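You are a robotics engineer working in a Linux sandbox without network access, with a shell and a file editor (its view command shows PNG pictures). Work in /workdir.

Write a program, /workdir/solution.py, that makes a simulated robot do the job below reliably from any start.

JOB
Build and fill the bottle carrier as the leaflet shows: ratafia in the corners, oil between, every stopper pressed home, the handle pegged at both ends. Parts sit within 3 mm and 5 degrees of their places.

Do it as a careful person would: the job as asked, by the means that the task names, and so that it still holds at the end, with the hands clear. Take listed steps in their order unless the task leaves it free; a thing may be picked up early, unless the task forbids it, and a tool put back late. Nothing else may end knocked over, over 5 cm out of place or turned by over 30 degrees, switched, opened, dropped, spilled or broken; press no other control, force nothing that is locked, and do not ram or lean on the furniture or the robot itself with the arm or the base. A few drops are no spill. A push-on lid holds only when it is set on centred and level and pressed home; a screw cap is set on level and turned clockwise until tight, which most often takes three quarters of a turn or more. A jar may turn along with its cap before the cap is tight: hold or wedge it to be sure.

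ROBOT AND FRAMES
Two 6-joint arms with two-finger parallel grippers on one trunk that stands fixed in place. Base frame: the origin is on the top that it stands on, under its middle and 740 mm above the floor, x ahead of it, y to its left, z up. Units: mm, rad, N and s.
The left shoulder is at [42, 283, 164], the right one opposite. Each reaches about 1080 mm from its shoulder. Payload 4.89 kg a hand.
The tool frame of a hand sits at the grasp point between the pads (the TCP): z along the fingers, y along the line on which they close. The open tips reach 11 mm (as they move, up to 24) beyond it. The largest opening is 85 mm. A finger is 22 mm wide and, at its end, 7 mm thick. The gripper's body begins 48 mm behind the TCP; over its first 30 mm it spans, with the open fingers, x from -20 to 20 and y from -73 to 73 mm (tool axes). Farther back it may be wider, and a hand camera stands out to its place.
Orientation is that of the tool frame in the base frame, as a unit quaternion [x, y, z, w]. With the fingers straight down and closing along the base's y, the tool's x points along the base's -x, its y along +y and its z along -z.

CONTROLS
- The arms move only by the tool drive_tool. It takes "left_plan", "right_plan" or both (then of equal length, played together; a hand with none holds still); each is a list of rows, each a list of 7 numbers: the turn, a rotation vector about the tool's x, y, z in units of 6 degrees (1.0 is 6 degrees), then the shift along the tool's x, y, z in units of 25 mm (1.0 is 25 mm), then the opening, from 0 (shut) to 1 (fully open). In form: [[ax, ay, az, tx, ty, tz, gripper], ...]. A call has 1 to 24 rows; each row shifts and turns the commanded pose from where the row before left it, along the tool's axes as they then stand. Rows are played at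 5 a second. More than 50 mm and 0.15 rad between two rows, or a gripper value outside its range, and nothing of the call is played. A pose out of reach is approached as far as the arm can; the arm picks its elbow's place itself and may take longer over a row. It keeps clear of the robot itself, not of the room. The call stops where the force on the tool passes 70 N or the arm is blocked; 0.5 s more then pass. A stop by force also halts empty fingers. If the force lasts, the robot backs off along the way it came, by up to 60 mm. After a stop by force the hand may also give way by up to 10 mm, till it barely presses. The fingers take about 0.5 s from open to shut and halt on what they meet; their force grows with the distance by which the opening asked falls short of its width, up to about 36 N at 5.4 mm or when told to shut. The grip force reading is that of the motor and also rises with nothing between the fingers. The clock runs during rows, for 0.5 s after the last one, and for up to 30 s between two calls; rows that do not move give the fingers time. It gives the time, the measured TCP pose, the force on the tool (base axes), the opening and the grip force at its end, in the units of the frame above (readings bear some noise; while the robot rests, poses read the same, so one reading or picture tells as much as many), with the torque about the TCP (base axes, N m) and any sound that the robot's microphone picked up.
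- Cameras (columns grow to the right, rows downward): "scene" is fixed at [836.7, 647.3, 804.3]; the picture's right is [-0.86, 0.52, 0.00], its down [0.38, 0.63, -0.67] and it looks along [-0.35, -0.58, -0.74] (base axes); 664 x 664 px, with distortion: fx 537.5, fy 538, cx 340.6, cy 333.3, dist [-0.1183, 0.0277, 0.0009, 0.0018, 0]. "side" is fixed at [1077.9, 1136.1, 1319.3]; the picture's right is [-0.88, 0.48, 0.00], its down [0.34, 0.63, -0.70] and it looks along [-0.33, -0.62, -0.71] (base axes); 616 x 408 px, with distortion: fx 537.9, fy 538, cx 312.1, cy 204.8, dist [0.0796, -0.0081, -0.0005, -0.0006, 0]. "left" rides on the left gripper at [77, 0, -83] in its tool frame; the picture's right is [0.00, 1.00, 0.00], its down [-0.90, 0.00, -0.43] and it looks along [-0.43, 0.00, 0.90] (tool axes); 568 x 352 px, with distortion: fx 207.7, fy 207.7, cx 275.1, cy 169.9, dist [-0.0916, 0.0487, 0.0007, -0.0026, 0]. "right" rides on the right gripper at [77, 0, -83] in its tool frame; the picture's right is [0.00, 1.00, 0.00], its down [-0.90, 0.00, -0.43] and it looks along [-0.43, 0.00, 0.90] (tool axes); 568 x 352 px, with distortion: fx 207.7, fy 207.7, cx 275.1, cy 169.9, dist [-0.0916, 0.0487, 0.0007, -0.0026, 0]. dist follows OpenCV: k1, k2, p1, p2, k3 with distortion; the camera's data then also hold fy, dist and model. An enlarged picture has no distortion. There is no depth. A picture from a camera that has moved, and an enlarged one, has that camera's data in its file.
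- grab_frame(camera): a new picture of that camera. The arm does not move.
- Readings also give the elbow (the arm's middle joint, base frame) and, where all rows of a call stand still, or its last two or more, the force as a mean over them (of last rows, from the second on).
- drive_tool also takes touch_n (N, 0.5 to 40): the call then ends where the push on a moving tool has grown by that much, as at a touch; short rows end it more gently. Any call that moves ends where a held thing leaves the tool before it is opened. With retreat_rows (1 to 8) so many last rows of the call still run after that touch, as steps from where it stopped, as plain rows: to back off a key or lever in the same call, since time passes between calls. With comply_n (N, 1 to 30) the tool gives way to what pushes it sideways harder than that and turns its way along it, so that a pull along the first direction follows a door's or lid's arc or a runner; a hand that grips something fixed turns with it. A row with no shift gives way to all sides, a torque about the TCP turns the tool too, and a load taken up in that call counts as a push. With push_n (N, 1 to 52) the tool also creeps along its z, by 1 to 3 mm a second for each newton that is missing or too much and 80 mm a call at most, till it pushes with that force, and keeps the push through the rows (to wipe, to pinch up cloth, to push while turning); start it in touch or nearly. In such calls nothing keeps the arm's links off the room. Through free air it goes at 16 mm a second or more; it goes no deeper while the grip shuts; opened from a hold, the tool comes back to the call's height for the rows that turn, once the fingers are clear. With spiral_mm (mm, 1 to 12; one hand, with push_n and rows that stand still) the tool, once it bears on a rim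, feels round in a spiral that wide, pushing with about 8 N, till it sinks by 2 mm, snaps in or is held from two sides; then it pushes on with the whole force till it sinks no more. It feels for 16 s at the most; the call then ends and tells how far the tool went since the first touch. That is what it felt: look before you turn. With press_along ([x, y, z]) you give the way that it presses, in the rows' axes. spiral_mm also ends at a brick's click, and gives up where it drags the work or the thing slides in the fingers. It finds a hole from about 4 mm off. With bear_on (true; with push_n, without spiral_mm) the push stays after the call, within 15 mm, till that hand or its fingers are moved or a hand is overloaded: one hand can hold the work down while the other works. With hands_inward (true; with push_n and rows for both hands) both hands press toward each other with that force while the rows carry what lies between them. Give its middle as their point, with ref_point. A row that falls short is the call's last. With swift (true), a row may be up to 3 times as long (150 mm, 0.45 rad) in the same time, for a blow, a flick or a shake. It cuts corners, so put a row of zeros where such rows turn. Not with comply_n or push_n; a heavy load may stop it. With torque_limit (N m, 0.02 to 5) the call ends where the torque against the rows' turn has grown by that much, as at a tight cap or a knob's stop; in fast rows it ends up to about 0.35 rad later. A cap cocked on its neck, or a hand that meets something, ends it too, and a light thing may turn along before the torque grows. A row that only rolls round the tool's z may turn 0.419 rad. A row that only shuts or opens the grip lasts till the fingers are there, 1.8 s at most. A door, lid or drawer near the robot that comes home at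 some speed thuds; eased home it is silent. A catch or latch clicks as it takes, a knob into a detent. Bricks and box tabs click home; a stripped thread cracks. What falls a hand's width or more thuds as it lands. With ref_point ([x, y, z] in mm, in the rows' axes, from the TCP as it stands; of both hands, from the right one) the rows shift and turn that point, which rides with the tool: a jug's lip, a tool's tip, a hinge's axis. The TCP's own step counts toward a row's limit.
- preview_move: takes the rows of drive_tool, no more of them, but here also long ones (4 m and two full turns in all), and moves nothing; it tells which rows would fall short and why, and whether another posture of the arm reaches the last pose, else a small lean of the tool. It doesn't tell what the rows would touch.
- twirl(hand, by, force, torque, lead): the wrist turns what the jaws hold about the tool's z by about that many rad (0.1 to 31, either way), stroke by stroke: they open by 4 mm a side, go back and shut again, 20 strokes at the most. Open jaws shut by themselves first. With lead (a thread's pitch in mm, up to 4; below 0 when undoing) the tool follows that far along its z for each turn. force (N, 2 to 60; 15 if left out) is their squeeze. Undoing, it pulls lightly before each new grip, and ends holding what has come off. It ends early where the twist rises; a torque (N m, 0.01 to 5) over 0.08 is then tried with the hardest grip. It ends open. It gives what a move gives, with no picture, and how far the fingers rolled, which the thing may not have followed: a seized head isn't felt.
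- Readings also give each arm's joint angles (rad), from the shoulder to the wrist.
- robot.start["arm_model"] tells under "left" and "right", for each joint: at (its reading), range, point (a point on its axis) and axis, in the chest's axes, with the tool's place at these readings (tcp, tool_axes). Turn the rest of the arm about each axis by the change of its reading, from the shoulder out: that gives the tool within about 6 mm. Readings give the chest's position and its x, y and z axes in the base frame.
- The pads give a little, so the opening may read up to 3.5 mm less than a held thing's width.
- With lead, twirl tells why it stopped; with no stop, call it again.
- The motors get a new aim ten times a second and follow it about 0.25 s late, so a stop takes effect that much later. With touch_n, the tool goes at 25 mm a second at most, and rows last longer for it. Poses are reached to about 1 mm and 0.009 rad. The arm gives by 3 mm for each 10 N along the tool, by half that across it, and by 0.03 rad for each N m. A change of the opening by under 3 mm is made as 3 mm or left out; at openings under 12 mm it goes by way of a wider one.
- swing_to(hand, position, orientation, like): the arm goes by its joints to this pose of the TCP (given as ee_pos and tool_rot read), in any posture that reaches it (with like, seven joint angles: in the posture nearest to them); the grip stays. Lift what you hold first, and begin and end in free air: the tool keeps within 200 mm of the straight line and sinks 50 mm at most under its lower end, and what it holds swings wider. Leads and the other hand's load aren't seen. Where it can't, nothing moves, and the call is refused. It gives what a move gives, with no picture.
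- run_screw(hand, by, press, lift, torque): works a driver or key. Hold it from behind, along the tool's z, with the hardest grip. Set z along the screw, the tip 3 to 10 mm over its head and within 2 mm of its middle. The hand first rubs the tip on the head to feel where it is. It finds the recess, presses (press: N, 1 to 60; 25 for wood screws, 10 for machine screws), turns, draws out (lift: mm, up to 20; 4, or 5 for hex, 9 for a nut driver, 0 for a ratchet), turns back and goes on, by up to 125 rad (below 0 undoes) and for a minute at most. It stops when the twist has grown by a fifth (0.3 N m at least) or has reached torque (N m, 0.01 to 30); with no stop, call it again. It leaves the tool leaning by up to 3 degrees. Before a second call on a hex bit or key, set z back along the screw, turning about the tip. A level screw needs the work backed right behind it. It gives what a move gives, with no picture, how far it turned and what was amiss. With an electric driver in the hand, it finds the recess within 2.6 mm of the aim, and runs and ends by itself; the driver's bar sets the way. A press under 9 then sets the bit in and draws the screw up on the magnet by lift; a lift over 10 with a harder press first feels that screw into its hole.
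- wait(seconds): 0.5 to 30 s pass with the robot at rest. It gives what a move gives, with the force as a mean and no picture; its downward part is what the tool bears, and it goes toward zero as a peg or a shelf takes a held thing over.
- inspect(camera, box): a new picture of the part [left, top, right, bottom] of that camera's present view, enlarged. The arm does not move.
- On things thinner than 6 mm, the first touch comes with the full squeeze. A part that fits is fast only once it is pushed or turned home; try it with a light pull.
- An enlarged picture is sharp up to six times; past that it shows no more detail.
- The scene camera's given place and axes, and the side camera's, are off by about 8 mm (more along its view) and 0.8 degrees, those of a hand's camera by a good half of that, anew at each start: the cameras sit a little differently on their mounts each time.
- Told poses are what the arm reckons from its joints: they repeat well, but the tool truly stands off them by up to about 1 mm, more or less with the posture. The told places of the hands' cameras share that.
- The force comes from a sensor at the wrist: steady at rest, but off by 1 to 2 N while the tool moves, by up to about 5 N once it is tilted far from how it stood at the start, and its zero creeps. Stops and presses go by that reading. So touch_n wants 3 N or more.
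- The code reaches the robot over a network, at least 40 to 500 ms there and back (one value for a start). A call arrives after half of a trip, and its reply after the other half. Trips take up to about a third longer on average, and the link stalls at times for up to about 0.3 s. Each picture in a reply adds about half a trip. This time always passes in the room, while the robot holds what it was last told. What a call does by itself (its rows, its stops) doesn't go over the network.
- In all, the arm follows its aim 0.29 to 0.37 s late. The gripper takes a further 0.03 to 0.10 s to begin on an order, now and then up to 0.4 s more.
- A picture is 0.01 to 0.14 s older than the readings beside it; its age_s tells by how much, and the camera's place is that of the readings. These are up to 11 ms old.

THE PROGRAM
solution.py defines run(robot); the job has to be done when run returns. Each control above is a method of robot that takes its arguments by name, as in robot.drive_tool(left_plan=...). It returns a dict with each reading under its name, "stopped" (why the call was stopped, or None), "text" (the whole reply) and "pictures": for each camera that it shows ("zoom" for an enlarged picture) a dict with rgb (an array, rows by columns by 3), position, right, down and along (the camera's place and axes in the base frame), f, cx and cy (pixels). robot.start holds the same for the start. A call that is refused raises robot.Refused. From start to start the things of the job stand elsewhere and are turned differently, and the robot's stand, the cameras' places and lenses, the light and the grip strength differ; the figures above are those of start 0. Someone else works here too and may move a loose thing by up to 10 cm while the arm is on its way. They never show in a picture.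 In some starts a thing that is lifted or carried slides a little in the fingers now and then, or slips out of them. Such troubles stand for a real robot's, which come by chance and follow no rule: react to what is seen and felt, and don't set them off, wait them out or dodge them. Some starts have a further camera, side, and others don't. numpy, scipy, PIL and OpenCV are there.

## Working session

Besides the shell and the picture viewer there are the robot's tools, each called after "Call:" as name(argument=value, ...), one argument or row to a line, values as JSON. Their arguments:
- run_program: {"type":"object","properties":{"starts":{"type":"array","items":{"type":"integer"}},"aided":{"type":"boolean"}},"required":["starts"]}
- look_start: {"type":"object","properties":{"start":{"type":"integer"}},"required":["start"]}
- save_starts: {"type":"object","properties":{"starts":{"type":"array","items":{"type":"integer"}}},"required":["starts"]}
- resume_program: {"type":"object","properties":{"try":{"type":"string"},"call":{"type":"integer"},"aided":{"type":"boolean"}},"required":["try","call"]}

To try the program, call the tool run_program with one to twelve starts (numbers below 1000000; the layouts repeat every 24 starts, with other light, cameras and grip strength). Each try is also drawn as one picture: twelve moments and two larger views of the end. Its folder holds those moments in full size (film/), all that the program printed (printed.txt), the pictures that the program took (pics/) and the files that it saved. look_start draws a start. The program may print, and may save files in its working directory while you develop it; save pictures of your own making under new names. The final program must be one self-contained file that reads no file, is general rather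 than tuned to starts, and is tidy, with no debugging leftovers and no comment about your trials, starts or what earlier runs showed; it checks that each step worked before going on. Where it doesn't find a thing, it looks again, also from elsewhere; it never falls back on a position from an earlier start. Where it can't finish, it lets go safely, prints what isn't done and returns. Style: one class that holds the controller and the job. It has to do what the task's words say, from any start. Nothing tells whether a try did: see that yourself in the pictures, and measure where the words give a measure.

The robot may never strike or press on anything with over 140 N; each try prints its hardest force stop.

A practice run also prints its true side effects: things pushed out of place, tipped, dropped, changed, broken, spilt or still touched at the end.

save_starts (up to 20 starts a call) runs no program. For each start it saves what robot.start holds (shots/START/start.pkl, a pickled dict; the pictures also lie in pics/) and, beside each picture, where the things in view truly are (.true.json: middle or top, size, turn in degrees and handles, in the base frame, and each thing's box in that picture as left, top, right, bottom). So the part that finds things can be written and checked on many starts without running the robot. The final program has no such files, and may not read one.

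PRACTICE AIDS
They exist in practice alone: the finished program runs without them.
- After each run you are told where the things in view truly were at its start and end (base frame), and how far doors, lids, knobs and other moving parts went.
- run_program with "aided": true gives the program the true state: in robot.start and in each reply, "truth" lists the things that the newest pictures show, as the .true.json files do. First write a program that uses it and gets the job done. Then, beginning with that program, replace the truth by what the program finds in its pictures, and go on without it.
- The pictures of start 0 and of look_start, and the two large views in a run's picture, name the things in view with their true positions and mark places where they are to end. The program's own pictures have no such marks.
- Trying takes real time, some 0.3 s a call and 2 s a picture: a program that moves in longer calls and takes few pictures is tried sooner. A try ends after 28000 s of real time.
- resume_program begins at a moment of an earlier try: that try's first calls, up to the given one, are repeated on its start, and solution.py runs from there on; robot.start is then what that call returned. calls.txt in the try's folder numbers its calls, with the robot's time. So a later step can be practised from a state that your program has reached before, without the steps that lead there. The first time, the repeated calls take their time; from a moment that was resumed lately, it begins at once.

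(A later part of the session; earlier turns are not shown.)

View /tmp/m.png

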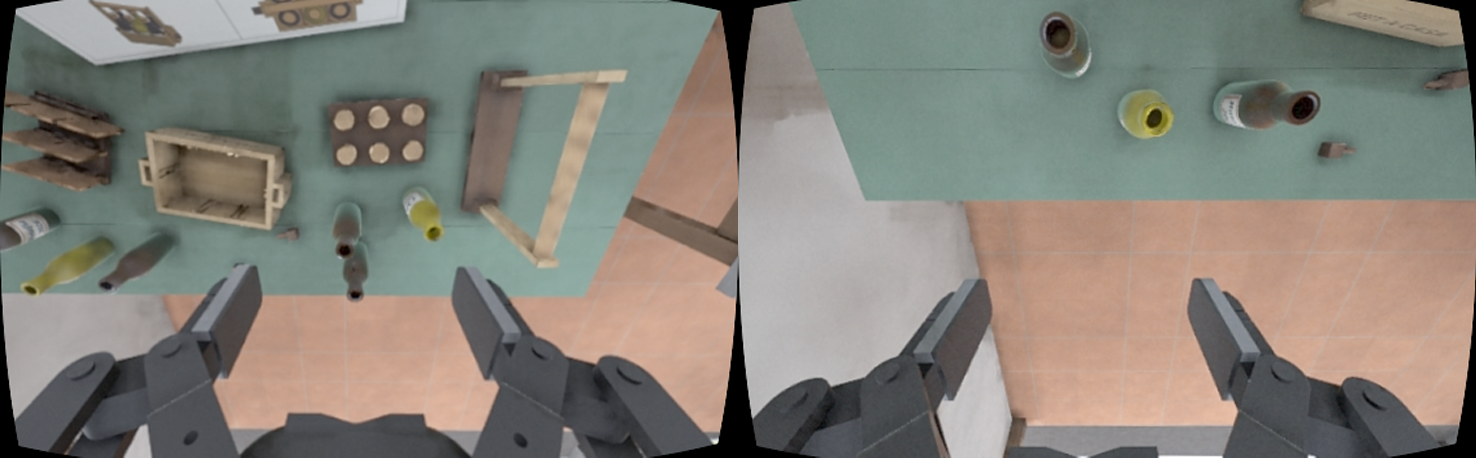

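```bash
cd /workdir; ls; ls dev; wc -l dev/p*.py; cat dev/mk.sh; cat dev/p1_*.py dev/p2_*.py
```

```text
__pycache__
dev
pics
runs
shots
solution.py
start0
lay.py
lib.py
meas.py
mk.sh
mont.py
p1_geom.py
p2_parts.py
p3_vision.py
p4_search.py
p5_core.py
p6_job.py
probe_lib.py
res.py
show.py
sim.py
worlds.pkl
worlds.py
x_collect.py
x_dev.py
  206 dev/p1_geom.py
  253 dev/p2_parts.py
  160 dev/p3_vision.py
  173 dev/p4_search.py
  318 dev/p5_core.py
  460 dev/p6_job.py
   47 dev/probe_lib.py
 1617 total
cd /workdir; cat dev/p[1-7]_*.py $@ > solution.py; python3 -m py_compile solution.py && wc -l solution.py
"""Builds and fills the bottle carrier: dividers, bottles, stoppers, handle, pegs.

Lengths are in mm, angles in rad, forces in N. A pose is a 4 x 4 matrix.
"""
from types import SimpleNamespace as Bag

import cv2
import numpy as np
from scipy import ndimage, optimize
from scipy.spatial.transform import Rotation

X, Y, Z = np.eye(3)
DEG = np.pi / 180
HANDS = ("left", "right")


# ---------------------------------------------------------------- poses

def shift(x=0.0, y=0.0, z=0.0):
    pose = np.eye(4)
    pose[:3, 3] = x, y, z
    return pose


def turn(rotvec):
    pose = np.eye(4)
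    pose[:3, :3] = cv2.Rodrigues(np.asarray(rotvec, float))[0]
    return pose


def nudge(step):
    """The pose of a step [shift, rotation vector]."""
    return shift(*step[:3]) @ turn(step[3:])


def step_of(pose):
    return np.r_[pose[:3, 3], Rotation.from_matrix(pose[:3, :3]).as_rotvec()]


def inv(pose):
    back = np.eye(4)
    back[:3, :3] = pose[:3, :3].T
    back[:3, 3] = -pose[:3, :3].T @ pose[:3, 3]
    return back


def apply(pose, points):
    return np.asarray(points, float) @ pose[:3, :3].T + pose[:3, 3]


def flat(x, y, yaw=0.0, z=0.0):
    return shift(x, y, z) @ turn(Z * yaw)


def yaw_of(pose):
    return np.arctan2(pose[1, 0], pose[0, 0])


def tilt_of(pose):
    return np.arccos(np.clip(abs(pose[2, 2]), 0, 1))


def wrap(angle, period=2 * np.pi):
    return (angle + period / 2) % period - period / 2


def unit(v):
    return v / np.maximum(np.linalg.norm(v, axis=-1, keepdims=True), 1e-9)


def apart(a, b):
    """The distance of two poses, seen from above."""
    return np.linalg.norm(a[:2, 3] - b[:2, 3])


def hand_pose(point, heading=0.0, lean=0.0):
    """Fingers down at point, the camera facing the heading; lean swings the fingers that way."""
    return flat(point[0], point[1], heading, point[2]) @ turn(Y * (np.pi - lean))


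def heading_of(tool):
    return np.arctan2(-tool[0, 1], tool[1, 1])


CAMERA = shift(77, 0, -83) @ turn(Y * -25.5 * DEG) @ turn(Z * np.pi / 2)


def camera_pose(picture):
    axes = np.array([picture[k] for k in ("right", "down", "along")], float).T
    u, _, vt = np.linalg.svd(axes)
    pose = shift(*picture["position"])
    pose[:3, :3] = u @ vt
    return pose


# ---------------------------------------------------------------- solids

def block(x0, x1, y0, y1, z0, z1):
    """A box: the pose of its middle, its half sizes, and that it is not round."""
    lo, hi = np.array([x0, y0, z0], float), np.array([x1, y1, z1], float)
    return shift(*(lo + hi) / 2), abs(hi - lo) / 2, False


def drum(radius, z0, z1):
    return block(-radius, radius, -radius, radius, z0, z1)[:2] + (True,)


def placed(pose, blocks):
    return [(pose @ frame, half, is_round) for frame, half, is_round in blocks]


def pack(blocks):
    frames, halves, is_round = (np.array(column) for column in zip(*blocks))
    return frames[:, :3, :3], frames[:, :3, 3], halves, is_round


def distance_to(blocks, points):
    """Each point's signed distance to the nearest block."""
    axes, middles, halves, is_round = pack(blocks)
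    local = abs((points[None] - middles[:, None]) @ axes)
    local[is_round, :, :2] = np.linalg.norm(local[is_round, :, :2], axis=2, keepdims=True) * [1, 0]
    out = local - halves[:, None]
    return (np.linalg.norm(np.maximum(out, 0), axis=2) + np.minimum(out.max(axis=2), 0)).min(axis=0)


def hidden(eye, points, blocks):
    """Which of the points lie behind a block."""
    if not blocks or not len(points):
        return np.zeros(len(points), bool)
    axes, middles, halves, is_round = pack(blocks)
    origin = (eye - middles)[:, None] @ axes
    way = unit(points - eye)[None] @ axes
    way[abs(way) < 1e-9] = 1e-9
    a, b = (-halves[:, None] - origin) / way, (halves[:, None] - origin) / way
    enter, leave = np.minimum(a, b), np.maximum(a, b)
    o, w = origin[is_round, :, :2], way[is_round, :, :2]
    nearest = -(o * w).sum(2) / (w * w).sum(2)
    room = halves[is_round, :1] ** 2 - ((o + w * nearest[..., None]) ** 2).sum(2)
    chord = np.sqrt(np.maximum(room, 0) / (w * w).sum(2))
    enter[is_round, :, :2], leave[is_round, :, :2] = (nearest - chord)[..., None], (nearest + chord)[..., None]
    enter, leave = enter.max(axis=2), leave.min(axis=2)
    return ((leave > enter + 0.5) & (leave > 5) & (enter < np.linalg.norm(points - eye, axis=1) - 2)).any(axis=0)


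def skin(blocks, pitch):
    """Points all over the blocks' surfaces."""
    points = []
    for frame, half, is_round in blocks:
        ticks = [np.linspace(-1, 1, int(2 * h / pitch) + 2) for h in half]
        grid = np.stack(np.meshgrid(*ticks), -1).reshape(-1, 3)
        grid = grid[abs(grid).max(axis=1) > 0.999]
        if is_round:
            grid[:, :2] = unit(grid[:, :2]) * abs(grid[:, :2]).max(axis=1, keepdims=True)
        points.append(apply(frame, grid * half))
    return np.vstack(points)


# ---------------------------------------------------------------- edges
# An edge sample is a row: point, direction, the normals of its two faces, and
# whether it shows also where both faces are seen.

def ridge(a, b, normal1, normal2, pitch, sharp=True):
    a, b = np.asarray(a, float), np.asarray(b, float)
    count = max(1, round(np.linalg.norm(b - a) / pitch))
    points = a + (b - a) * ((np.arange(count) + 0.5) / count)[:, None]
    return np.c_[points, np.tile(np.r_[unit(b - a), normal1, normal2, sharp], (count, 1))]


def edges_of(blocks, pitch):
    """The outer edges of blocks that are joined to one body."""
    rows = []
    for frame, half, _ in blocks:
        for along, first, second in ((X, Z, Y), (Y, Z, X), (Z, X, Y)):
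            for n1, n2 in ((first * i, second * j) for i in (1, -1) for j in (1, -1)):
                middle = frame[:3, 3] + (n1 + n2) * half
                n1, n2 = (n2, n1) if n1[2] < 0 else (n1, n2)
                rows.append(ridge(middle - along * half, middle + along * half, n1, n2, pitch, n1[2] > 0))
    rows = np.vstack(rows)
    aside = (rows[:, 6:9] - rows[:, 9:12]) * 0.3
    return rows[(distance_to(blocks, rows[:, :3] + aside) > 0) & (distance_to(blocks, rows[:, :3] - aside) > 0)]


def lathe(profile, pitch, sharp=(), facets=48):
    """The edges of a profile [(radius, z), ...], listed from below, that is turned about z."""
    profile = np.array(profile, float)
    slopes = unit(np.diff(profile, axis=0))
    normals = np.c_[slopes[:, 1], np.zeros(len(slopes)), -slopes[:, 0]]
    points = np.c_[profile[:, 0], np.zeros(len(profile)), profile[:, 1]]
    half = turn(Z * np.pi / facets)[:3, :3]
    rows = [ridge(points[i], points[i + 1], half @ n, half.T @ n, pitch, False)
            for i, n in enumerate(normals) if abs(n[2]) < 0.6]
    rows += [np.r_[points[i], Y, normals[i], normals[i - 1], i in sharp][None] for i in range(1, len(normals))]
    return np.vstack([moved(turn(Z * 2 * np.pi * k / facets), np.vstack(rows)) for k in range(facets)])


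def ring(radius, facets=48):
    """The edge of a hole in a face that looks along z."""
    row = np.r_[X * radius, Y, Z, -X, True][None]
    return np.vstack([moved(turn(Z * 2 * np.pi * k / facets), row) for k in range(facets)])


def moved(pose, edges):
    turned = (edges[:, :12].reshape(-1, 4, 3) @ pose[:3, :3].T).reshape(-1, 12)
    return np.c_[turned[:, :3] + pose[:3, 3], turned[:, 3:], edges[:, 12]]


# ---------------------------------------------------------------- the parts
# Each part's origin is under its middle; a peg's is in the middle of its head.

SIDES = (1, -1)
RIM, FLOOR, CELL = 58.0, 6.0, 53.0
SOCKET_FACE, SOCKET_FLOOR, HOLE_HEIGHT = 99.7, 12.0, 36.0
BOTTLE_HEIGHT, CORK_HEIGHT, SHANK = 125.0, 29.0, 14.0
HANDLE_HEIGHT, BAR_HEIGHT, BAR_RADIUS = 175.0, 163.0, 9.0
PIN_TIP = 30.0
ALONG_X = turn(Y * np.pi / 2)

BRIGHT = (1.0, 0.0, 0.0)
REDDER = (0.7, -1.0, 0.0)


def shape(blocks, edges, tone=None):
    """Tone is the mix of red, green and blue in which the part stands out from what is behind it."""
    return Bag(blocks=blocks, edges=edges, tone=tone, skin=skin(blocks, 12))


def boxy(blocks, pitch, tone=None):
    return shape(blocks, edges_of(blocks, pitch), tone)


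def carrier_shape():
    blocks = [block(-85, 85, -58.5, 58.5, 0, FLOOR)]
    for s in SIDES:
        blocks += [block(-85, 85, s * 50.5, s * 58.5, 0, RIM), block(s * 77, s * 85, -50.5, 50.5, 0, RIM),
                   block(s * 93.6, s * SOCKET_FACE, -18.4, 18.4, 0, RIM)]
        blocks += [block(s * 85, s * 93.6, t * 11.4, t * 18.4, 0, RIM) for t in SIDES]
    edges = edges_of(blocks, 2.5)
    return shape(blocks, edges[edges[:, 2] > 10], BRIGHT)


def divider_shape(half_length, slots, slots_up):
    cuts = [-half_length] + [x + s * 2.9 for x in slots for s in (-1, 1)] + [half_length]
    whole, cut = ((0, 25), (25, 50)) if slots_up else ((25, 50), (0, 25))
    blocks = [block(-half_length, half_length, -2.5, 2.5, *whole)]
    return boxy(blocks + [block(a, b, -2.5, 2.5, *cut) for a, b in zip(cuts[::2], cuts[1::2])], 1.5)


def bottle_shape():
    profile = [(0, 0), (19.5, 0), (21.6, 2.5), (21.6, 70), (20.5, 78), (16.5, 87), (12.2, 94), (11, 99),
               (11, 117), (12.5, 118.5), (12.5, 124.3), (11.8, 125), (0, 125)]
    edges = np.vstack([lathe(profile, 3), moved(shift(z=123.8), ring(8.2))])
    return shape([drum(21.6, 0, 78), drum(18, 78, 90), drum(12.5, 90, BOTTLE_HEIGHT)], edges)


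def cork_shape():
    head = [(0, SHANK), (13.4, SHANK), (13.4, 27.4), (11.9, CORK_HEIGHT), (0, CORK_HEIGHT)]
    return shape([drum(8.3, 0, SHANK), drum(13.4, SHANK, 27.4)], lathe(head, 2, sharp=(2, 3)))


def handle_shape():
    legs = [block(s * 85.3, s * 93.3, -11, 11, 0, HANDLE_HEIGHT) for s in SIDES]
    bar = shift(z=BAR_HEIGHT) @ ALONG_X
    edges = np.vstack([edges_of(legs, 2.5), moved(bar, lathe([(BAR_RADIUS, -83), (BAR_RADIUS, 83)], 4))])
    return shape(legs + placed(bar, [drum(BAR_RADIUS, -85.3, 85.3)]), edges)


def peg_shape():
    """The head is a cube with bevelled edges; the pin points along x."""
    rows = [moved(ALONG_X, lathe([(3.5, 9.5), (3.5, PIN_TIP - 3), (2, PIN_TIP), (0, PIN_TIP)], 1, facets=32))]
    faces = [s * axis for axis in (X, Y, Z) for s in SIDES]
    for face, next_face in ((a, b) for a in faces for b in faces if a @ b == 0):
        middle, along = face * 9 + next_face * 7.5, np.cross(face, next_face) * 7.5
        rows.append(ridge(middle - along, middle + along, face, unit(face + next_face), 1, False))
    return shape([block(-9, 9, -9, 9, -9, 9)] + placed(ALONG_X, [drum(3.5, 9, PIN_TIP)]), np.vstack(rows))


def leaflet_shape():
    """The origin is in the middle of the sheet's foot; it faces along x."""
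    slope, sheet = turn(Y * -30 * DEG), [block(-6, 0, -210, 210, 0, 302)]
    stand = [block(-215, -5, -210, 210, 0, 8), block(-150, -80, -170, 170, 0, 130)]
    return shape(placed(slope, sheet) + stand, moved(slope, edges_of(sheet, 5)), BRIGHT)


SHAPES = {
    "carrier": carrier_shape(),
    "long divider": divider_shape(76.6, (-CELL / 2, CELL / 2), True),
    "short divider": divider_shape(50.1, (0,), False),
    "bottle": bottle_shape(),
    "cork": cork_shape(),
    "handle": handle_shape(),
    "peg": peg_shape(),
    "leaflet": leaflet_shape(),
    "rack": boxy([block(-46, 46, -23, 23, 0, 12), block(-41, 41, -10, 10, 12, 24)], 3),
    "tray": boxy([block(-24, 24, -24, 24, 0, 18)], 3),
    "stand": boxy([block(-105, 105, -32, 32, 0, 12)] + [block(s * 79, s * 100, -17, 17, 12, 30) for s in SIDES], 3),
}


MOUTH = Bag(blocks=[], tone=None, edges=np.vstack([moved(shift(z=BOTTLE_HEIGHT - 0.9), ring(8.4)),
                                                   moved(shift(z=BOTTLE_HEIGHT), ring(12.1))]))

# A peg's hole, about the place of the peg.
HOLE = Bag(blocks=[], tone=None, edges=moved(shift(x=9) @ inv(ALONG_X), ring(3.85)))


def seats():
    """The places in the carrier, in the leaflet's order."""
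    cells = [(x, y) for x in (0, CELL, -CELL) for y in (CELL / 2, -CELL / 2)]
    places = [("long divider", flat(0, 0, 0, FLOOR))]
    places += [("short divider", flat(s * CELL / 2, 0, np.pi / 2, FLOOR)) for s in SIDES]
    places += [("bottle", flat(x, y, 0, FLOOR)) for x, y in cells]
    places += [("cork", flat(x, y, 0, FLOOR + BOTTLE_HEIGHT - SHANK)) for x, y in cells]
    places += [("handle", flat(0, 0, 0, SOCKET_FLOOR))]
    places += [("peg", flat(s * (SOCKET_FACE + 9), 0, np.pi * (s > 0), HOLE_HEIGHT)) for s in SIDES]
    return [Bag(kind=kind, pose=pose, oil=kind == "bottle" and pose[0, 3] == 0, part=None, pressed=False)
            for kind, pose in places]


def handling(grasps, thick, opening, hover, turns, loose, held):
    """How a part is taken and put.

    grasps: the tool's poses on it; thick and opening: the jaws' width on it and round it; hover: the
    height of the last look; turns: in how many turns about z it fits its place; loose and held: how
    far (mm, degrees) it may be from where it is expected, on the table and in the fingers.
    """
    scale = np.array([1, 1, 1, DEG, DEG, DEG])
    return Bag(grasps=grasps, thick=thick, opening=opening, hover=hover, loose=loose * scale, held=held * scale,
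               turns=[turn(Z * 2 * np.pi * k / turns) for k in range(turns)])


def board_pinches(places):
    return [pose for lean in (0, 15, -15, 28) for x in places for pose in pinches((x, 0, 33), 5, 2, lean * DEG)]


def pinches(tips, thick, count, lean=0.0):
    """Tool poses all round that put the tips of the shut fingers at that point."""
    return [turn(Z * 2 * np.pi * k / count) @ hand_pose(tips, 0, lean) @ shift(z=-tip_reach(thick)) for k in range(count)]


# ---------------------------------------------------------------- the robot

POST = [drum(54, 0, 50), drum(32, 50, 100), block(-115, 64, -30, 30, 82, 118)] + placed(
    shift(z=110) @ turn(Y * -15 * DEG), [block(-20, 20, -20, 20, 0, 700)])

# The wall behind the leaflet with its ledge, and the side wall: behind the robot, or across the table from it.
WALLS = [block(-400, -190, -900, 900, 0, 1200), block(-200, -104, -900, 900, 250, 312), block(-400, 900, -1100, -860, 0, 1200)]
FAR_WALLS = placed(flat(618, 0, np.pi), WALLS)


def tip_reach(width):
    """How far the fingertips stand beyond the TCP."""
    return 24.3 - 57.15 + np.sqrt(57.15 ** 2 - (width / 2 - 6.5) ** 2)


def hand_blocks(width):
    h, t = width / 2, tip_reach(width)
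    blocks = [block(-20, 20, -min(78, 63 + width / 5), min(78, 63 + width / 5), -97, min(-48, t - 72)),
              drum(38, -142, -97), block(-57, -30, -25, 25, -126, -80)]
    for s in SIDES:
        blocks += [block(-11, 11, s * h, s * (h + 7), t - 38, t),
                   block(-12.5, 12.5, s * (h + 7), s * (h + 12.5), t - 40, t - 7),
                   block(-15, 15, s * h, s * (h + 34), t - 56, t - 39),
                   block(-19.5, 19.5, s * h * 0.6, s * min(78, h + 44), t - 72, t - 56)]
    return blocks


CAMERA_BODY = [block(38, 98, -19, 19, -126, -81)]


def pad_shape():
    """The edges of the open pads, as their hand's camera sees them."""
    rows = []
    for s in SIDES:
        inner, outer = s * 42.75, s * 49.45
        rows += [ridge((x, y, -22), (x, y, 6), n1, n2, 0.8)
                 for x, y, n1, n2 in ((-11, inner, -s * Y, -X), (11, inner, -s * Y, X), (11, outer, X, s * Y))]
        rows += [ridge((11, s * 43.8, z), (11, s * 47.6, z), X, Z * np.sign(z), 0.25) for z in (7.95, -26.4)]
        rows.append(ridge((-7, inner, 11.1), (7, inner, 11.1), -s * Y, Z, 0.4))
    return Bag(blocks=[], edges=np.vstack(rows), tone=None)


PADS = pad_shape()


def arm_spheres(model):
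    """Spheres round an arm's links at the model's joint readings: link, middle and radius."""
    p, axis = np.array(model["point"], float), np.array(model["axis"], float)
    aside, tool_z = unit(p[1] - p[0]), np.array(model["tool_axes"][2], float)
    elbow, wrist = p[3] + aside * 131, p[6] - tool_z * 100
    links = [(0, p[0] - Z * 120, p[0] + Z * 20, 70), (0, p[0], p[1] + aside * 20, 64), (1, p[1], elbow, 56),
             (3, elbow + aside * 15, p[3], 62), (3, p[3], p[4], 46), (4, p[4] - aside * 10, p[5], 45),
             (4, p[5] - unit(wrist - p[5]) * 15, wrist, 45), (5, wrist - tool_z * 15, p[6], 44)]
    rows = [np.r_[link, a + (b - a) * t, radius] for link, a, b, radius in links
            for t in np.linspace(0, 1, int(np.linalg.norm(b - a) / 30) + 2)]
    return np.array(rows)


HAND_SPHERES = np.array([[0, 0, -110, 48], [70, 0, -100, 36], [0, 45, -65, 38], [0, -45, -65, 38],
                         [0, 30, -10, 32], [0, -30, -10, 32]], float)


def link_poses(arm, angles):
    """How each link has moved from where the model has it."""
    poses, pose = [], np.eye(4)
    for point, axis, angle in zip(arm.points, arm.axes, angles - arm.at):
        joint = turn(axis * angle)
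        joint[:3, 3] = point - joint[:3, :3] @ point
        pose = pose @ joint
        poses.append(pose)
    return np.array(poses)


def follow(arm, angles, goal, unwind=False):
    """The joint angles near the given ones that put the tool at the goal, or None."""
    for _ in range(30 if unwind else 8):
        poses = link_poses(arm, angles)
        tool = poses[-1] @ arm.tool
        error = np.r_[goal[:3, 3] - tool[:3, 3], 200 * cv2.Rodrigues(goal[:3, :3] @ tool[:3, :3].T)[0].ravel()]
        if np.linalg.norm(error) < 1.0:
            angles = np.r_[angles[:-1], wrap(angles[-1])] if unwind else angles
            inside = (angles >= arm.range[:, 0] + 0.05) & (angles <= arm.range[:, 1] - 0.05)
            return angles if np.all(inside | ~arm.axes.any(axis=1)) else None
        axes = (poses[:, :3, :3] @ arm.axes[..., None])[..., 0]
        points = (poses[:, :3, :3] @ arm.points[..., None])[..., 0] + poses[:, :3, 3]
        slope = np.c_[np.cross(axes, tool[:3, 3] - points), 200 * axes].T
        step = slope.T @ np.linalg.solve(slope @ slope.T + 25 * np.eye(6), error)
        angles = angles + step / max(1.0, abs(step[:-1]).max() / 0.4)
    return None


def line(start, goal, pace=45.0, swing=0.13, laps=0, ease=False):
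    """Poses on the straight way to the goal, one for each row; laps picks the way round."""
    spin = wrap(heading_of(goal) - heading_of(start)) + 2 * np.pi * laps
    rest = step_of(inv(start) @ turn(Z * -spin) @ goal)[3:]
    way = goal[:3, 3] - start[:3, 3]
    count = max(1, int(np.ceil(max(np.linalg.norm(way) / pace, (abs(spin) + np.linalg.norm(rest)) / swing))))
    speeds = np.r_[0.25, 0.6, np.ones(count - 1), 0.5, 0.15] if ease else np.ones(count)
    poses = []
    for t in np.cumsum(speeds) / speeds.sum():
        pose = turn(Z * spin * t) @ start @ turn(rest * t)
        pose[:3, 3] = start[:3, 3] + way * t
        poses.append(pose)
    return poses


HANDLING = {
    "carrier": handling(pinches((0, 54.5, 36), 8, 2) + pinches((0, -54.5, 36), 8, 2), 8, 26, 150, 1,
                        (8, 8, 0, 0, 0, 4), (6, 2, 6, 3, 3, 2)),
    "long divider": handling(board_pinches((0, 49, -49)), 5, 22, 90, 2, (8, 8, 0, 2, 0, 5), (9, 0.7, 9, 1, 8, 1)),
    "short divider": handling(board_pinches((24, -24)), 5, 22, 70, 2, (8, 8, 0, 2, 0, 5), (9, 0.7, 9, 1, 8, 1)),
    "bottle": handling(pinches((0, 0, 104), 25, 12), 25, 42, 70, 12, (8, 8, 0, 0, 0, 0), (6, 0.7, 8, 1, 6, 0)),
    "cork": handling(pinches((0, 0, 16.5), 27, 16), 27, 38, 70, 12, (8, 8, 0, 0, 0, 0), (5, 0.7, 4, 0, 6, 0)),
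    "handle": handling(pinches((0, 0, BAR_HEIGHT - 9), 18, 2), 18, 42, 110, 2, (8, 8, 0, 7, 0, 5), (9, 0.7, 6, 6, 5, 1)),
    "peg": handling(pinches((-4, 0, -3), 18, 1, 24 * DEG), 18, 32, 60, 1, (8, 8, 0, 0, 0, 25), (0, 0.7, 5, 0, 10, 2)),
}
# Grasps that serve to move a peg, though not to put it in.
PEG_PINCHES = [pose for lean in (0, 20, -20) for pose in pinches((0, 0, -3), 18, 2, lean * DEG)]
```

```bash
cd /workdir; cat dev/p5_*.py
```

```text
# ---------------------------------------------------------------- the controller and the job

OPEN = 85.0
HIGH = 430.0
WIDE_BOX, PADS_BOX = (85, 0, 465, 235), (145, 150, 405, 311)
TRIES = 4
# Where a part's tip tries to enter, in rounds with a new look before each.
OFFSETS = np.array([[(0, 0), (0, 0), (0.5, 0), (-0.5, 0), (0, 0.5)], [(0, 0), (0, -0.5), (0.9, 0.4), (-0.9, -0.4), (-0.4, 0.9)],
                    [(0.4, -0.9), (1.4, 0), (-1.4, 0), (0, 1.3), (0, -1.3)]])
HOLDERS = {"long divider": "rack", "short divider": "rack", "cork": "tray", "handle": "stand"}


class Trouble(Exception):
    """A step did not work out."""


class CarrierJob:
    def __init__(self, robot):
        self.robot = robot
        self.read = robot.start
        chest = shift(*robot.start["chest position"])
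        chest[:3, :3] = np.array(robot.start["chest axes"], float).T
        self.arms = {hand: self.arm_from(robot.start["arm_model"][hand], chest) for hand in HANDS}
        self.aim = {hand: self.tool(hand) for hand in HANDS}
        self.jaws = {hand: OPEN for hand in HANDS}
        self.load = {hand: None for hand in HANDS}
        self.mount = {hand: CAMERA.copy() for hand in HANDS}
        self.lens = {hand: robot.start["pictures"][hand] for hand in HANDS}
        self.told_mount = {hand: [inv(self.tool(hand)) @ camera_pose(self.lens[hand])] for hand in HANDS}
        self.skins = {}
        self.things = []
        self.walls = WALLS + FAR_WALLS[1:]
        self.table = None
        self.carrier = None
        self.seats = seats()

    # ------------------------------------------------------------ readings

    @staticmethod
    def arm_from(model, chest):
        tool = shift(*model["tcp"])
        tool[:3, :3] = Rotation.from_matrix(np.array(model["tool_axes"], float).T).as_matrix()
        spheres = arm_spheres(model)
        return Bag(at=np.array(model["at"], float), range=np.array(model["range"], float), tool=chest @ tool,
                   points=apply(chest, model["point"]), axes=unit(np.array(model["axis"], float) @ chest[:3, :3].T),
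                   links=spheres[:, 0].astype(int), middles=apply(chest, spheres[:, 1:4]), radii=spheres[:, 4])

    def tool(self, hand):
        pose = shift(*self.read[hand + "_ee_pos"])
        pose[:3, :3] = Rotation.from_quat(self.read[hand + "_tool_rot"]).as_matrix()
        return pose

    def angles(self, hand):
        return np.array(self.read[hand + "_joint angles"], float)

    def force(self, hand):
        return np.array(self.read[hand + "_force"], float)

    def width(self, hand):
        return max(self.read[hand + "_width"], 0.0)

    @staticmethod
    def other(hand):
        return HANDS[hand == HANDS[0]]

    def all_of(self, kind, where=None):
        return [t for t in self.things if t.kind == kind and where in (None, t.where)]

    # ------------------------------------------------------------ keeping clear

    def blocks_of(self, *kinds):
        return [b for t in self.things if t.kind in kinds for b in placed(t.pose, SHAPES[t.kind].blocks)]

    def obstacles(self, skip=()):
        things = [t for t in self.things if t.where != "hand" and not any(t is s for s in skip)]
        return POST + self.walls + [b for t in things for b in placed(t.pose, SHAPES[t.kind].blocks)]

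    def spheres(self, hand, angles):
        """The middles and radii of the spheres round an arm, the hand's last."""
        arm = self.arms[hand]
        poses = link_poses(arm, angles)
        links = poses[arm.links]
        middles = (links[:, :3, :3] @ arm.middles[..., None])[..., 0] + links[:, :3, 3]
        middles = np.vstack([middles, apply(poses[-1] @ arm.tool, HAND_SPHERES[:, :3])])
        return middles, np.r_[arm.radii, HAND_SPHERES[:, 3]]

    def hand_skin(self, width):
        if round(width) not in self.skins:
            self.skins[round(width)] = skin(hand_blocks(round(width)) + CAMERA_BODY, 11)
        return self.skins[round(width)]

    def clearance(self, hand, pose, angles, blocks, width, carried=None, rival=None):
        """How near the hand, what it carries and the arm come to the blocks, the table and the other arm."""
        if angles is None:
            return -np.inf
        points = apply(pose, self.hand_skin(width))
        room = points[:, 2].min() + 6
        if carried is not None:
            points = np.vstack([points, apply(pose, carried)])
        middle = points.mean(axis=0)
        reach = np.linalg.norm(points - middle, axis=1).max() + 40
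        near = [b for b in blocks if np.linalg.norm(b[0][:3, 3] - middle) < reach + np.linalg.norm(b[1])]
        room = min(room, distance_to(near, points).min()) if near else room
        middles, radii = self.spheres(hand, angles)
        links = slice(0, -len(HAND_SPHERES))
        room = min(room, (distance_to(blocks, middles[links]) - radii[links]).min() - 2)
        own = slice(0, np.sum(self.arms[hand].links <= 1))
        last = slice(-len(HAND_SPHERES) - 6, None)
        gaps = np.linalg.norm(middles[own, None] - middles[last], axis=2) - radii[own, None] - radii[last]
        room = min(room, gaps.min())
        if rival is not None:
            gaps = np.linalg.norm(middles[:, None] - rival[0], axis=2) - radii[:, None] - rival[1]
            room = min(room, gaps.min() - 12)
        return room

    def posture(self, hand, pose):
        """The joint angles for a pose, whichever way the wrist has to turn to get there."""
        arm = self.arms[hand]
        seed = arm.at.copy()
        seed[-1] += wrap(heading_of(pose) - heading_of(arm.tool)) * np.sign(arm.axes[-1, 2])
        return follow(arm, seed, pose, unwind=True)

    def room(self, hand, poses, width, blocks, carried=None, rival=None, enough=-np.inf):
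        """The least clearance at poses that follow closely on one another."""
        angles, least = self.posture(hand, poses[0]), np.inf
        for pose in poses:
            angles = None if angles is None else follow(self.arms[hand], angles, pose)
            least = min(least, self.clearance(hand, pose, angles, blocks, width, carried, rival))
            if least <= enough:
                break
        return least

    def carried(self, hand):
        thing = self.load[hand]
        return None if thing is None else apply(thing.grip, SHAPES[thing.kind].skin)

    def rival(self, hand):
        return self.spheres(self.other(hand), self.angles(self.other(hand)))

    def ways(self, hand, goal):
        """Corner poses of ways to the goal, the shortest first. Longer stretches pass above the bottles."""
        start, carried = self.aim[hand], self.carried(hand)
        at = lambda pose, z: shift(z=z - pose[2, 3]) @ pose
        floor = (apart(start, goal) > 40) * (150 + (25 if carried is None else max(25, carried[:, 2].max())))
        heights = [z for z in (start[2, 3], goal[2, 3], floor + 1, 220, 290, 360, HIGH, HIGH + 70) if z > max(floor, 60)]
        heights.sort(key=lambda z: abs(z - start[2, 3]) + abs(z - goal[2, 3]) - z / 100)
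        ways = [[start, at(start, max(start[2, 3], floor)), at(goal, max(goal[2, 3], floor)), goal]]
        ways += [[start, at(start, z), at(goal, z), goal] for z in heights]
        return ways + [[start, at(start, z), at(self.home(hand), z), at(goal, z), goal] for z in heights if z > 280]

    def rows_along(self, hand, way):
        """The pose and the joint angles for each row of a way; the angles are None where it is out of reach."""
        arm, angles = self.arms[hand], self.angles(hand)
        pace = (30, 0.11) if self.load[hand] else (48, 0.14)
        for a, b in zip(way, way[1:]):
            end = self.posture(hand, b)
            if end is None:
                yield b, None
            if not np.allclose(a, b):
                spin = (end[-1] - angles[-1]) * np.sign(arm.axes[-1, 2])
                laps = round((spin - wrap(heading_of(b) - heading_of(a))) / (2 * np.pi))
                for pose in line(a, b, *pace, laps=laps, ease=True):
                    angles = follow(arm, angles, pose)
                    yield pose, angles

    def route(self, hand, goal, rival):
        """The rows' poses on a clear way to the goal, or None."""
        start, blocks, carried = self.aim[hand], self.obstacles(), self.carried(hand)
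        room = lambda pose, angles: self.clearance(hand, pose, angles, blocks, self.jaws[hand], carried, rival)
        ends = [(start, room(start, self.angles(hand))), (goal, room(goal, self.posture(hand, goal)))]
        if ends[1][1] < 0:
            return None
        for margin in (15, 4):
            for way in self.ways(hand, goal):
                poses = []
                for pose, angles in self.rows_along(hand, way):
                    tight = min(there - 2 + np.linalg.norm(pose[:3, 3] - end[:3, 3]) / 40 for end, there in ends)
                    if angles is None or room(pose, angles) < min(margin, tight):
                        break
                    poses.append(pose)
                else:
                    return poses or [goal]
        return None

    # ------------------------------------------------------------ moving

    def drive(self, hand, poses, width=None, **options):
        """Plays the poses as rows; returns why the robot stopped, or None."""
        self.jaws[hand] = self.jaws[hand] if width is None else width
        for first in range(0, len(poses), 24):
            chain = [self.aim[hand]] + poses[first:first + 24]
            steps = [step_of(inv(a) @ b) for a, b in zip(chain, chain[1:])]
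            rows = [np.r_[s[3:] / (6 * DEG), s[:3] / 25, self.jaws[hand] / OPEN].tolist() for s in steps]
            self.read = self.call("drive_tool", **{hand + "_plan": rows}, **options)
            stopped = self.read["stopped"]
            self.aim[hand] = self.tool(hand) if stopped else chain[-1]
            if stopped and "row's line" in stopped:
                way = unit(chain[-1][:3, 3] - chain[0][:3, 3])
                self.aim[hand] = shift(*way * (way @ (self.tool(hand) - chain[0])[:3, 3])) @ chain[0]
            self.check_loads()
            if stopped:
                return stopped
        return None

    def call(self, control, **arguments):
        try:
            return getattr(self.robot, control)(**arguments)
        except self.robot.Refused as refusal:
            raise Trouble(f"{control} was refused: {refusal}") from None

    def check_loads(self):
        """Notices a part that has left the fingers."""
        for hand, thing in self.load.items():
            if thing and self.width(hand) < HANDLING[thing.kind].thick / 2:
                thing.where, self.load[hand] = "fixed" if thing is self.carrier else "lost", None
                self.things = [t for t in self.things if t.where != "lost"]
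                raise Trouble(f"the {thing.kind} slipped out of the fingers")

    def move(self, hand, goal, width=None, pace=25.0):
        """A straight move that ends at rest in free air."""
        self.glide(hand, line(self.aim[hand], goal, pace, 0.11, ease=True), width)

    def glide(self, hand, poses, width=None):
        stopped = self.drive(hand, poses + poses[-1:], width)
        error = step_of(inv(self.aim[hand]) @ self.tool(hand))
        astray = np.linalg.norm(error[:3]) + 100 * np.linalg.norm(error[3:])
        self.aim[hand] = self.aim[hand] @ nudge(error * (1.0 if astray > 2.5 else 0.3))
        if stopped or astray > 15:
            raise Trouble(f"the {hand} hand did not get where it was sent: {stopped}")

    def home(self, hand):
        base = self.arms[hand].points[0]
        return hand_pose([base[0] + 380, base[1] * 2 / 3, HIGH])

    def travel(self, hand, goal):
        """Takes the hand to the goal round everything known; the other hand makes way if it must."""
        poses = self.route(hand, goal, self.rival(hand))
        if not poses and self.route(hand, goal, None):
            self.park(self.other(hand))
            poses = self.route(hand, goal, self.rival(hand))
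        if not poses:
            raise Trouble(f"no clear way for the {hand} hand")
        self.glide(hand, poses)

    def park(self, hand):
        poses = self.route(hand, self.home(hand), self.rival(hand))
        if poses and len(poses) > 1:
            self.glide(hand, poses)

    def set_jaws(self, hand, width):
        self.drive(hand, [self.aim[hand]] * 3, width)

    def settle(self, hand, goal, tolerance=0.6, tip=(0, 0, 0), back=Z):
        """Corrects the aim until a point of the tool really stands as it would at the goal.

        The joints stick on small steps, so each correction comes in anew from a little way back.
        """
        for _ in range(4):
            miss = apply(goal, tip) - apply(self.tool(hand), tip)
            twist = step_of(inv(self.tool(hand)) @ goal)[3:]
            twist *= abs(twist) > np.array([0.45, 0.45, 0.22]) * DEG
            if np.linalg.norm(miss - 0.7 * back * (back @ miss)) < tolerance and not twist.any():
                return
            gain = 1.0 if np.linalg.norm(miss) > 1.5 else 0.7
            aim = shift(*miss * gain) @ self.aim[hand] @ shift(*tip) @ turn(twist * 0.8) @ shift(*-np.array(tip))
            if self.drive(hand, line(self.aim[hand], shift(*back * 5) @ aim, 10, 0.05) + [shift(*back * 2) @ aim, aim, aim]):
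                raise Trouble(f"the {hand} hand was stopped while it was aiming")

    def feel(self, hand, way, force, pace=4.0):
        """Moves by the way (base axes) until the push has grown by the force; returns whether it did."""
        stopped = self.drive(hand, line(self.aim[hand], shift(*way) @ self.aim[hand], pace), touch_n=force)
        return stopped is not None

    # ------------------------------------------------------------ looking

    def camera(self, hand):
        return self.tool(hand) @ self.mount[hand]

    def snap(self, hand, box):
        """An enlarged picture of a part of the hand camera's view."""
        picture = self.call("inspect", camera=hand, box=[int(round(v)) for v in box])["pictures"]["zoom"]
        told = camera_pose(picture)
        self.told_mount[hand].append(inv(self.tool(hand)) @ told)
        usual = CAMERA @ nudge(np.median([step_of(inv(CAMERA) @ m) for m in self.told_mount[hand]], axis=0))
        tool = told @ inv(usual)
        blockers = placed(tool, hand_blocks(self.width(hand) - 2.4 * bool(self.load[hand])))
        blockers += placed(self.tool(self.other(hand)), hand_blocks(self.width(self.other(hand))) + CAMERA_BODY)
        for side in HANDS:
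            upper = np.flatnonzero(self.arms[side].links <= 1)[::2]
            middles, radii = self.spheres(side, self.angles(side))
            blockers += [(shift(*middles[k]), np.full(3, 0.85 * radii[k]), False) for k in upper]
        view = make_view(picture, tool @ self.mount[hand], blockers)
        view.hand, view.tool = hand, tool
        return view

    def look(self, hand, points, border=8.0):
        """A picture that just holds the points, with a border (mm) round them."""
        lens = self.lens[hand]
        local = apply(inv(self.camera(hand)), points)
        local[:, 2] = np.maximum(local[:, 2], 20)
        rays = np.vstack([local + [x, y, 0] for x in (-border, border) for y in (-border, border)])
        rays = np.clip(rays[:, :2] / rays[:, 2:], -1.6, 1.6)
        k1, k2 = lens.get("dist", np.zeros(2))[:2]
        square = (rays ** 2).sum(axis=1, keepdims=True)
        pixels = rays * (1 + k1 * square + k2 * square ** 2) * lens["f"] + [lens["cx"], lens["cy"]]
        size = np.array(lens["rgb"].shape[1::-1], float)
        low, high = np.clip(pixels.min(axis=0), 0, size), np.clip(pixels.max(axis=0), 0, size)
        half = size / 2 * np.clip(((high - low) / size).max(), 1 / 5, 1)
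        middle = np.clip((low + high) / 2, half, size - half)
        return self.snap(hand, np.r_[middle - half, middle + half])

    def facing(self, hand, point, distance, heading, lean, above=0.15):
        """The tool's pose from which the camera sees the point at that distance, just above its middle."""
        pose = hand_pose([0, 0, 0], heading, lean)
        camera = pose @ self.mount[hand]
        return shift(*(point - camera[:3, :3] @ unit(Z - Y * above) * distance - camera[:3, 3])) @ pose
```

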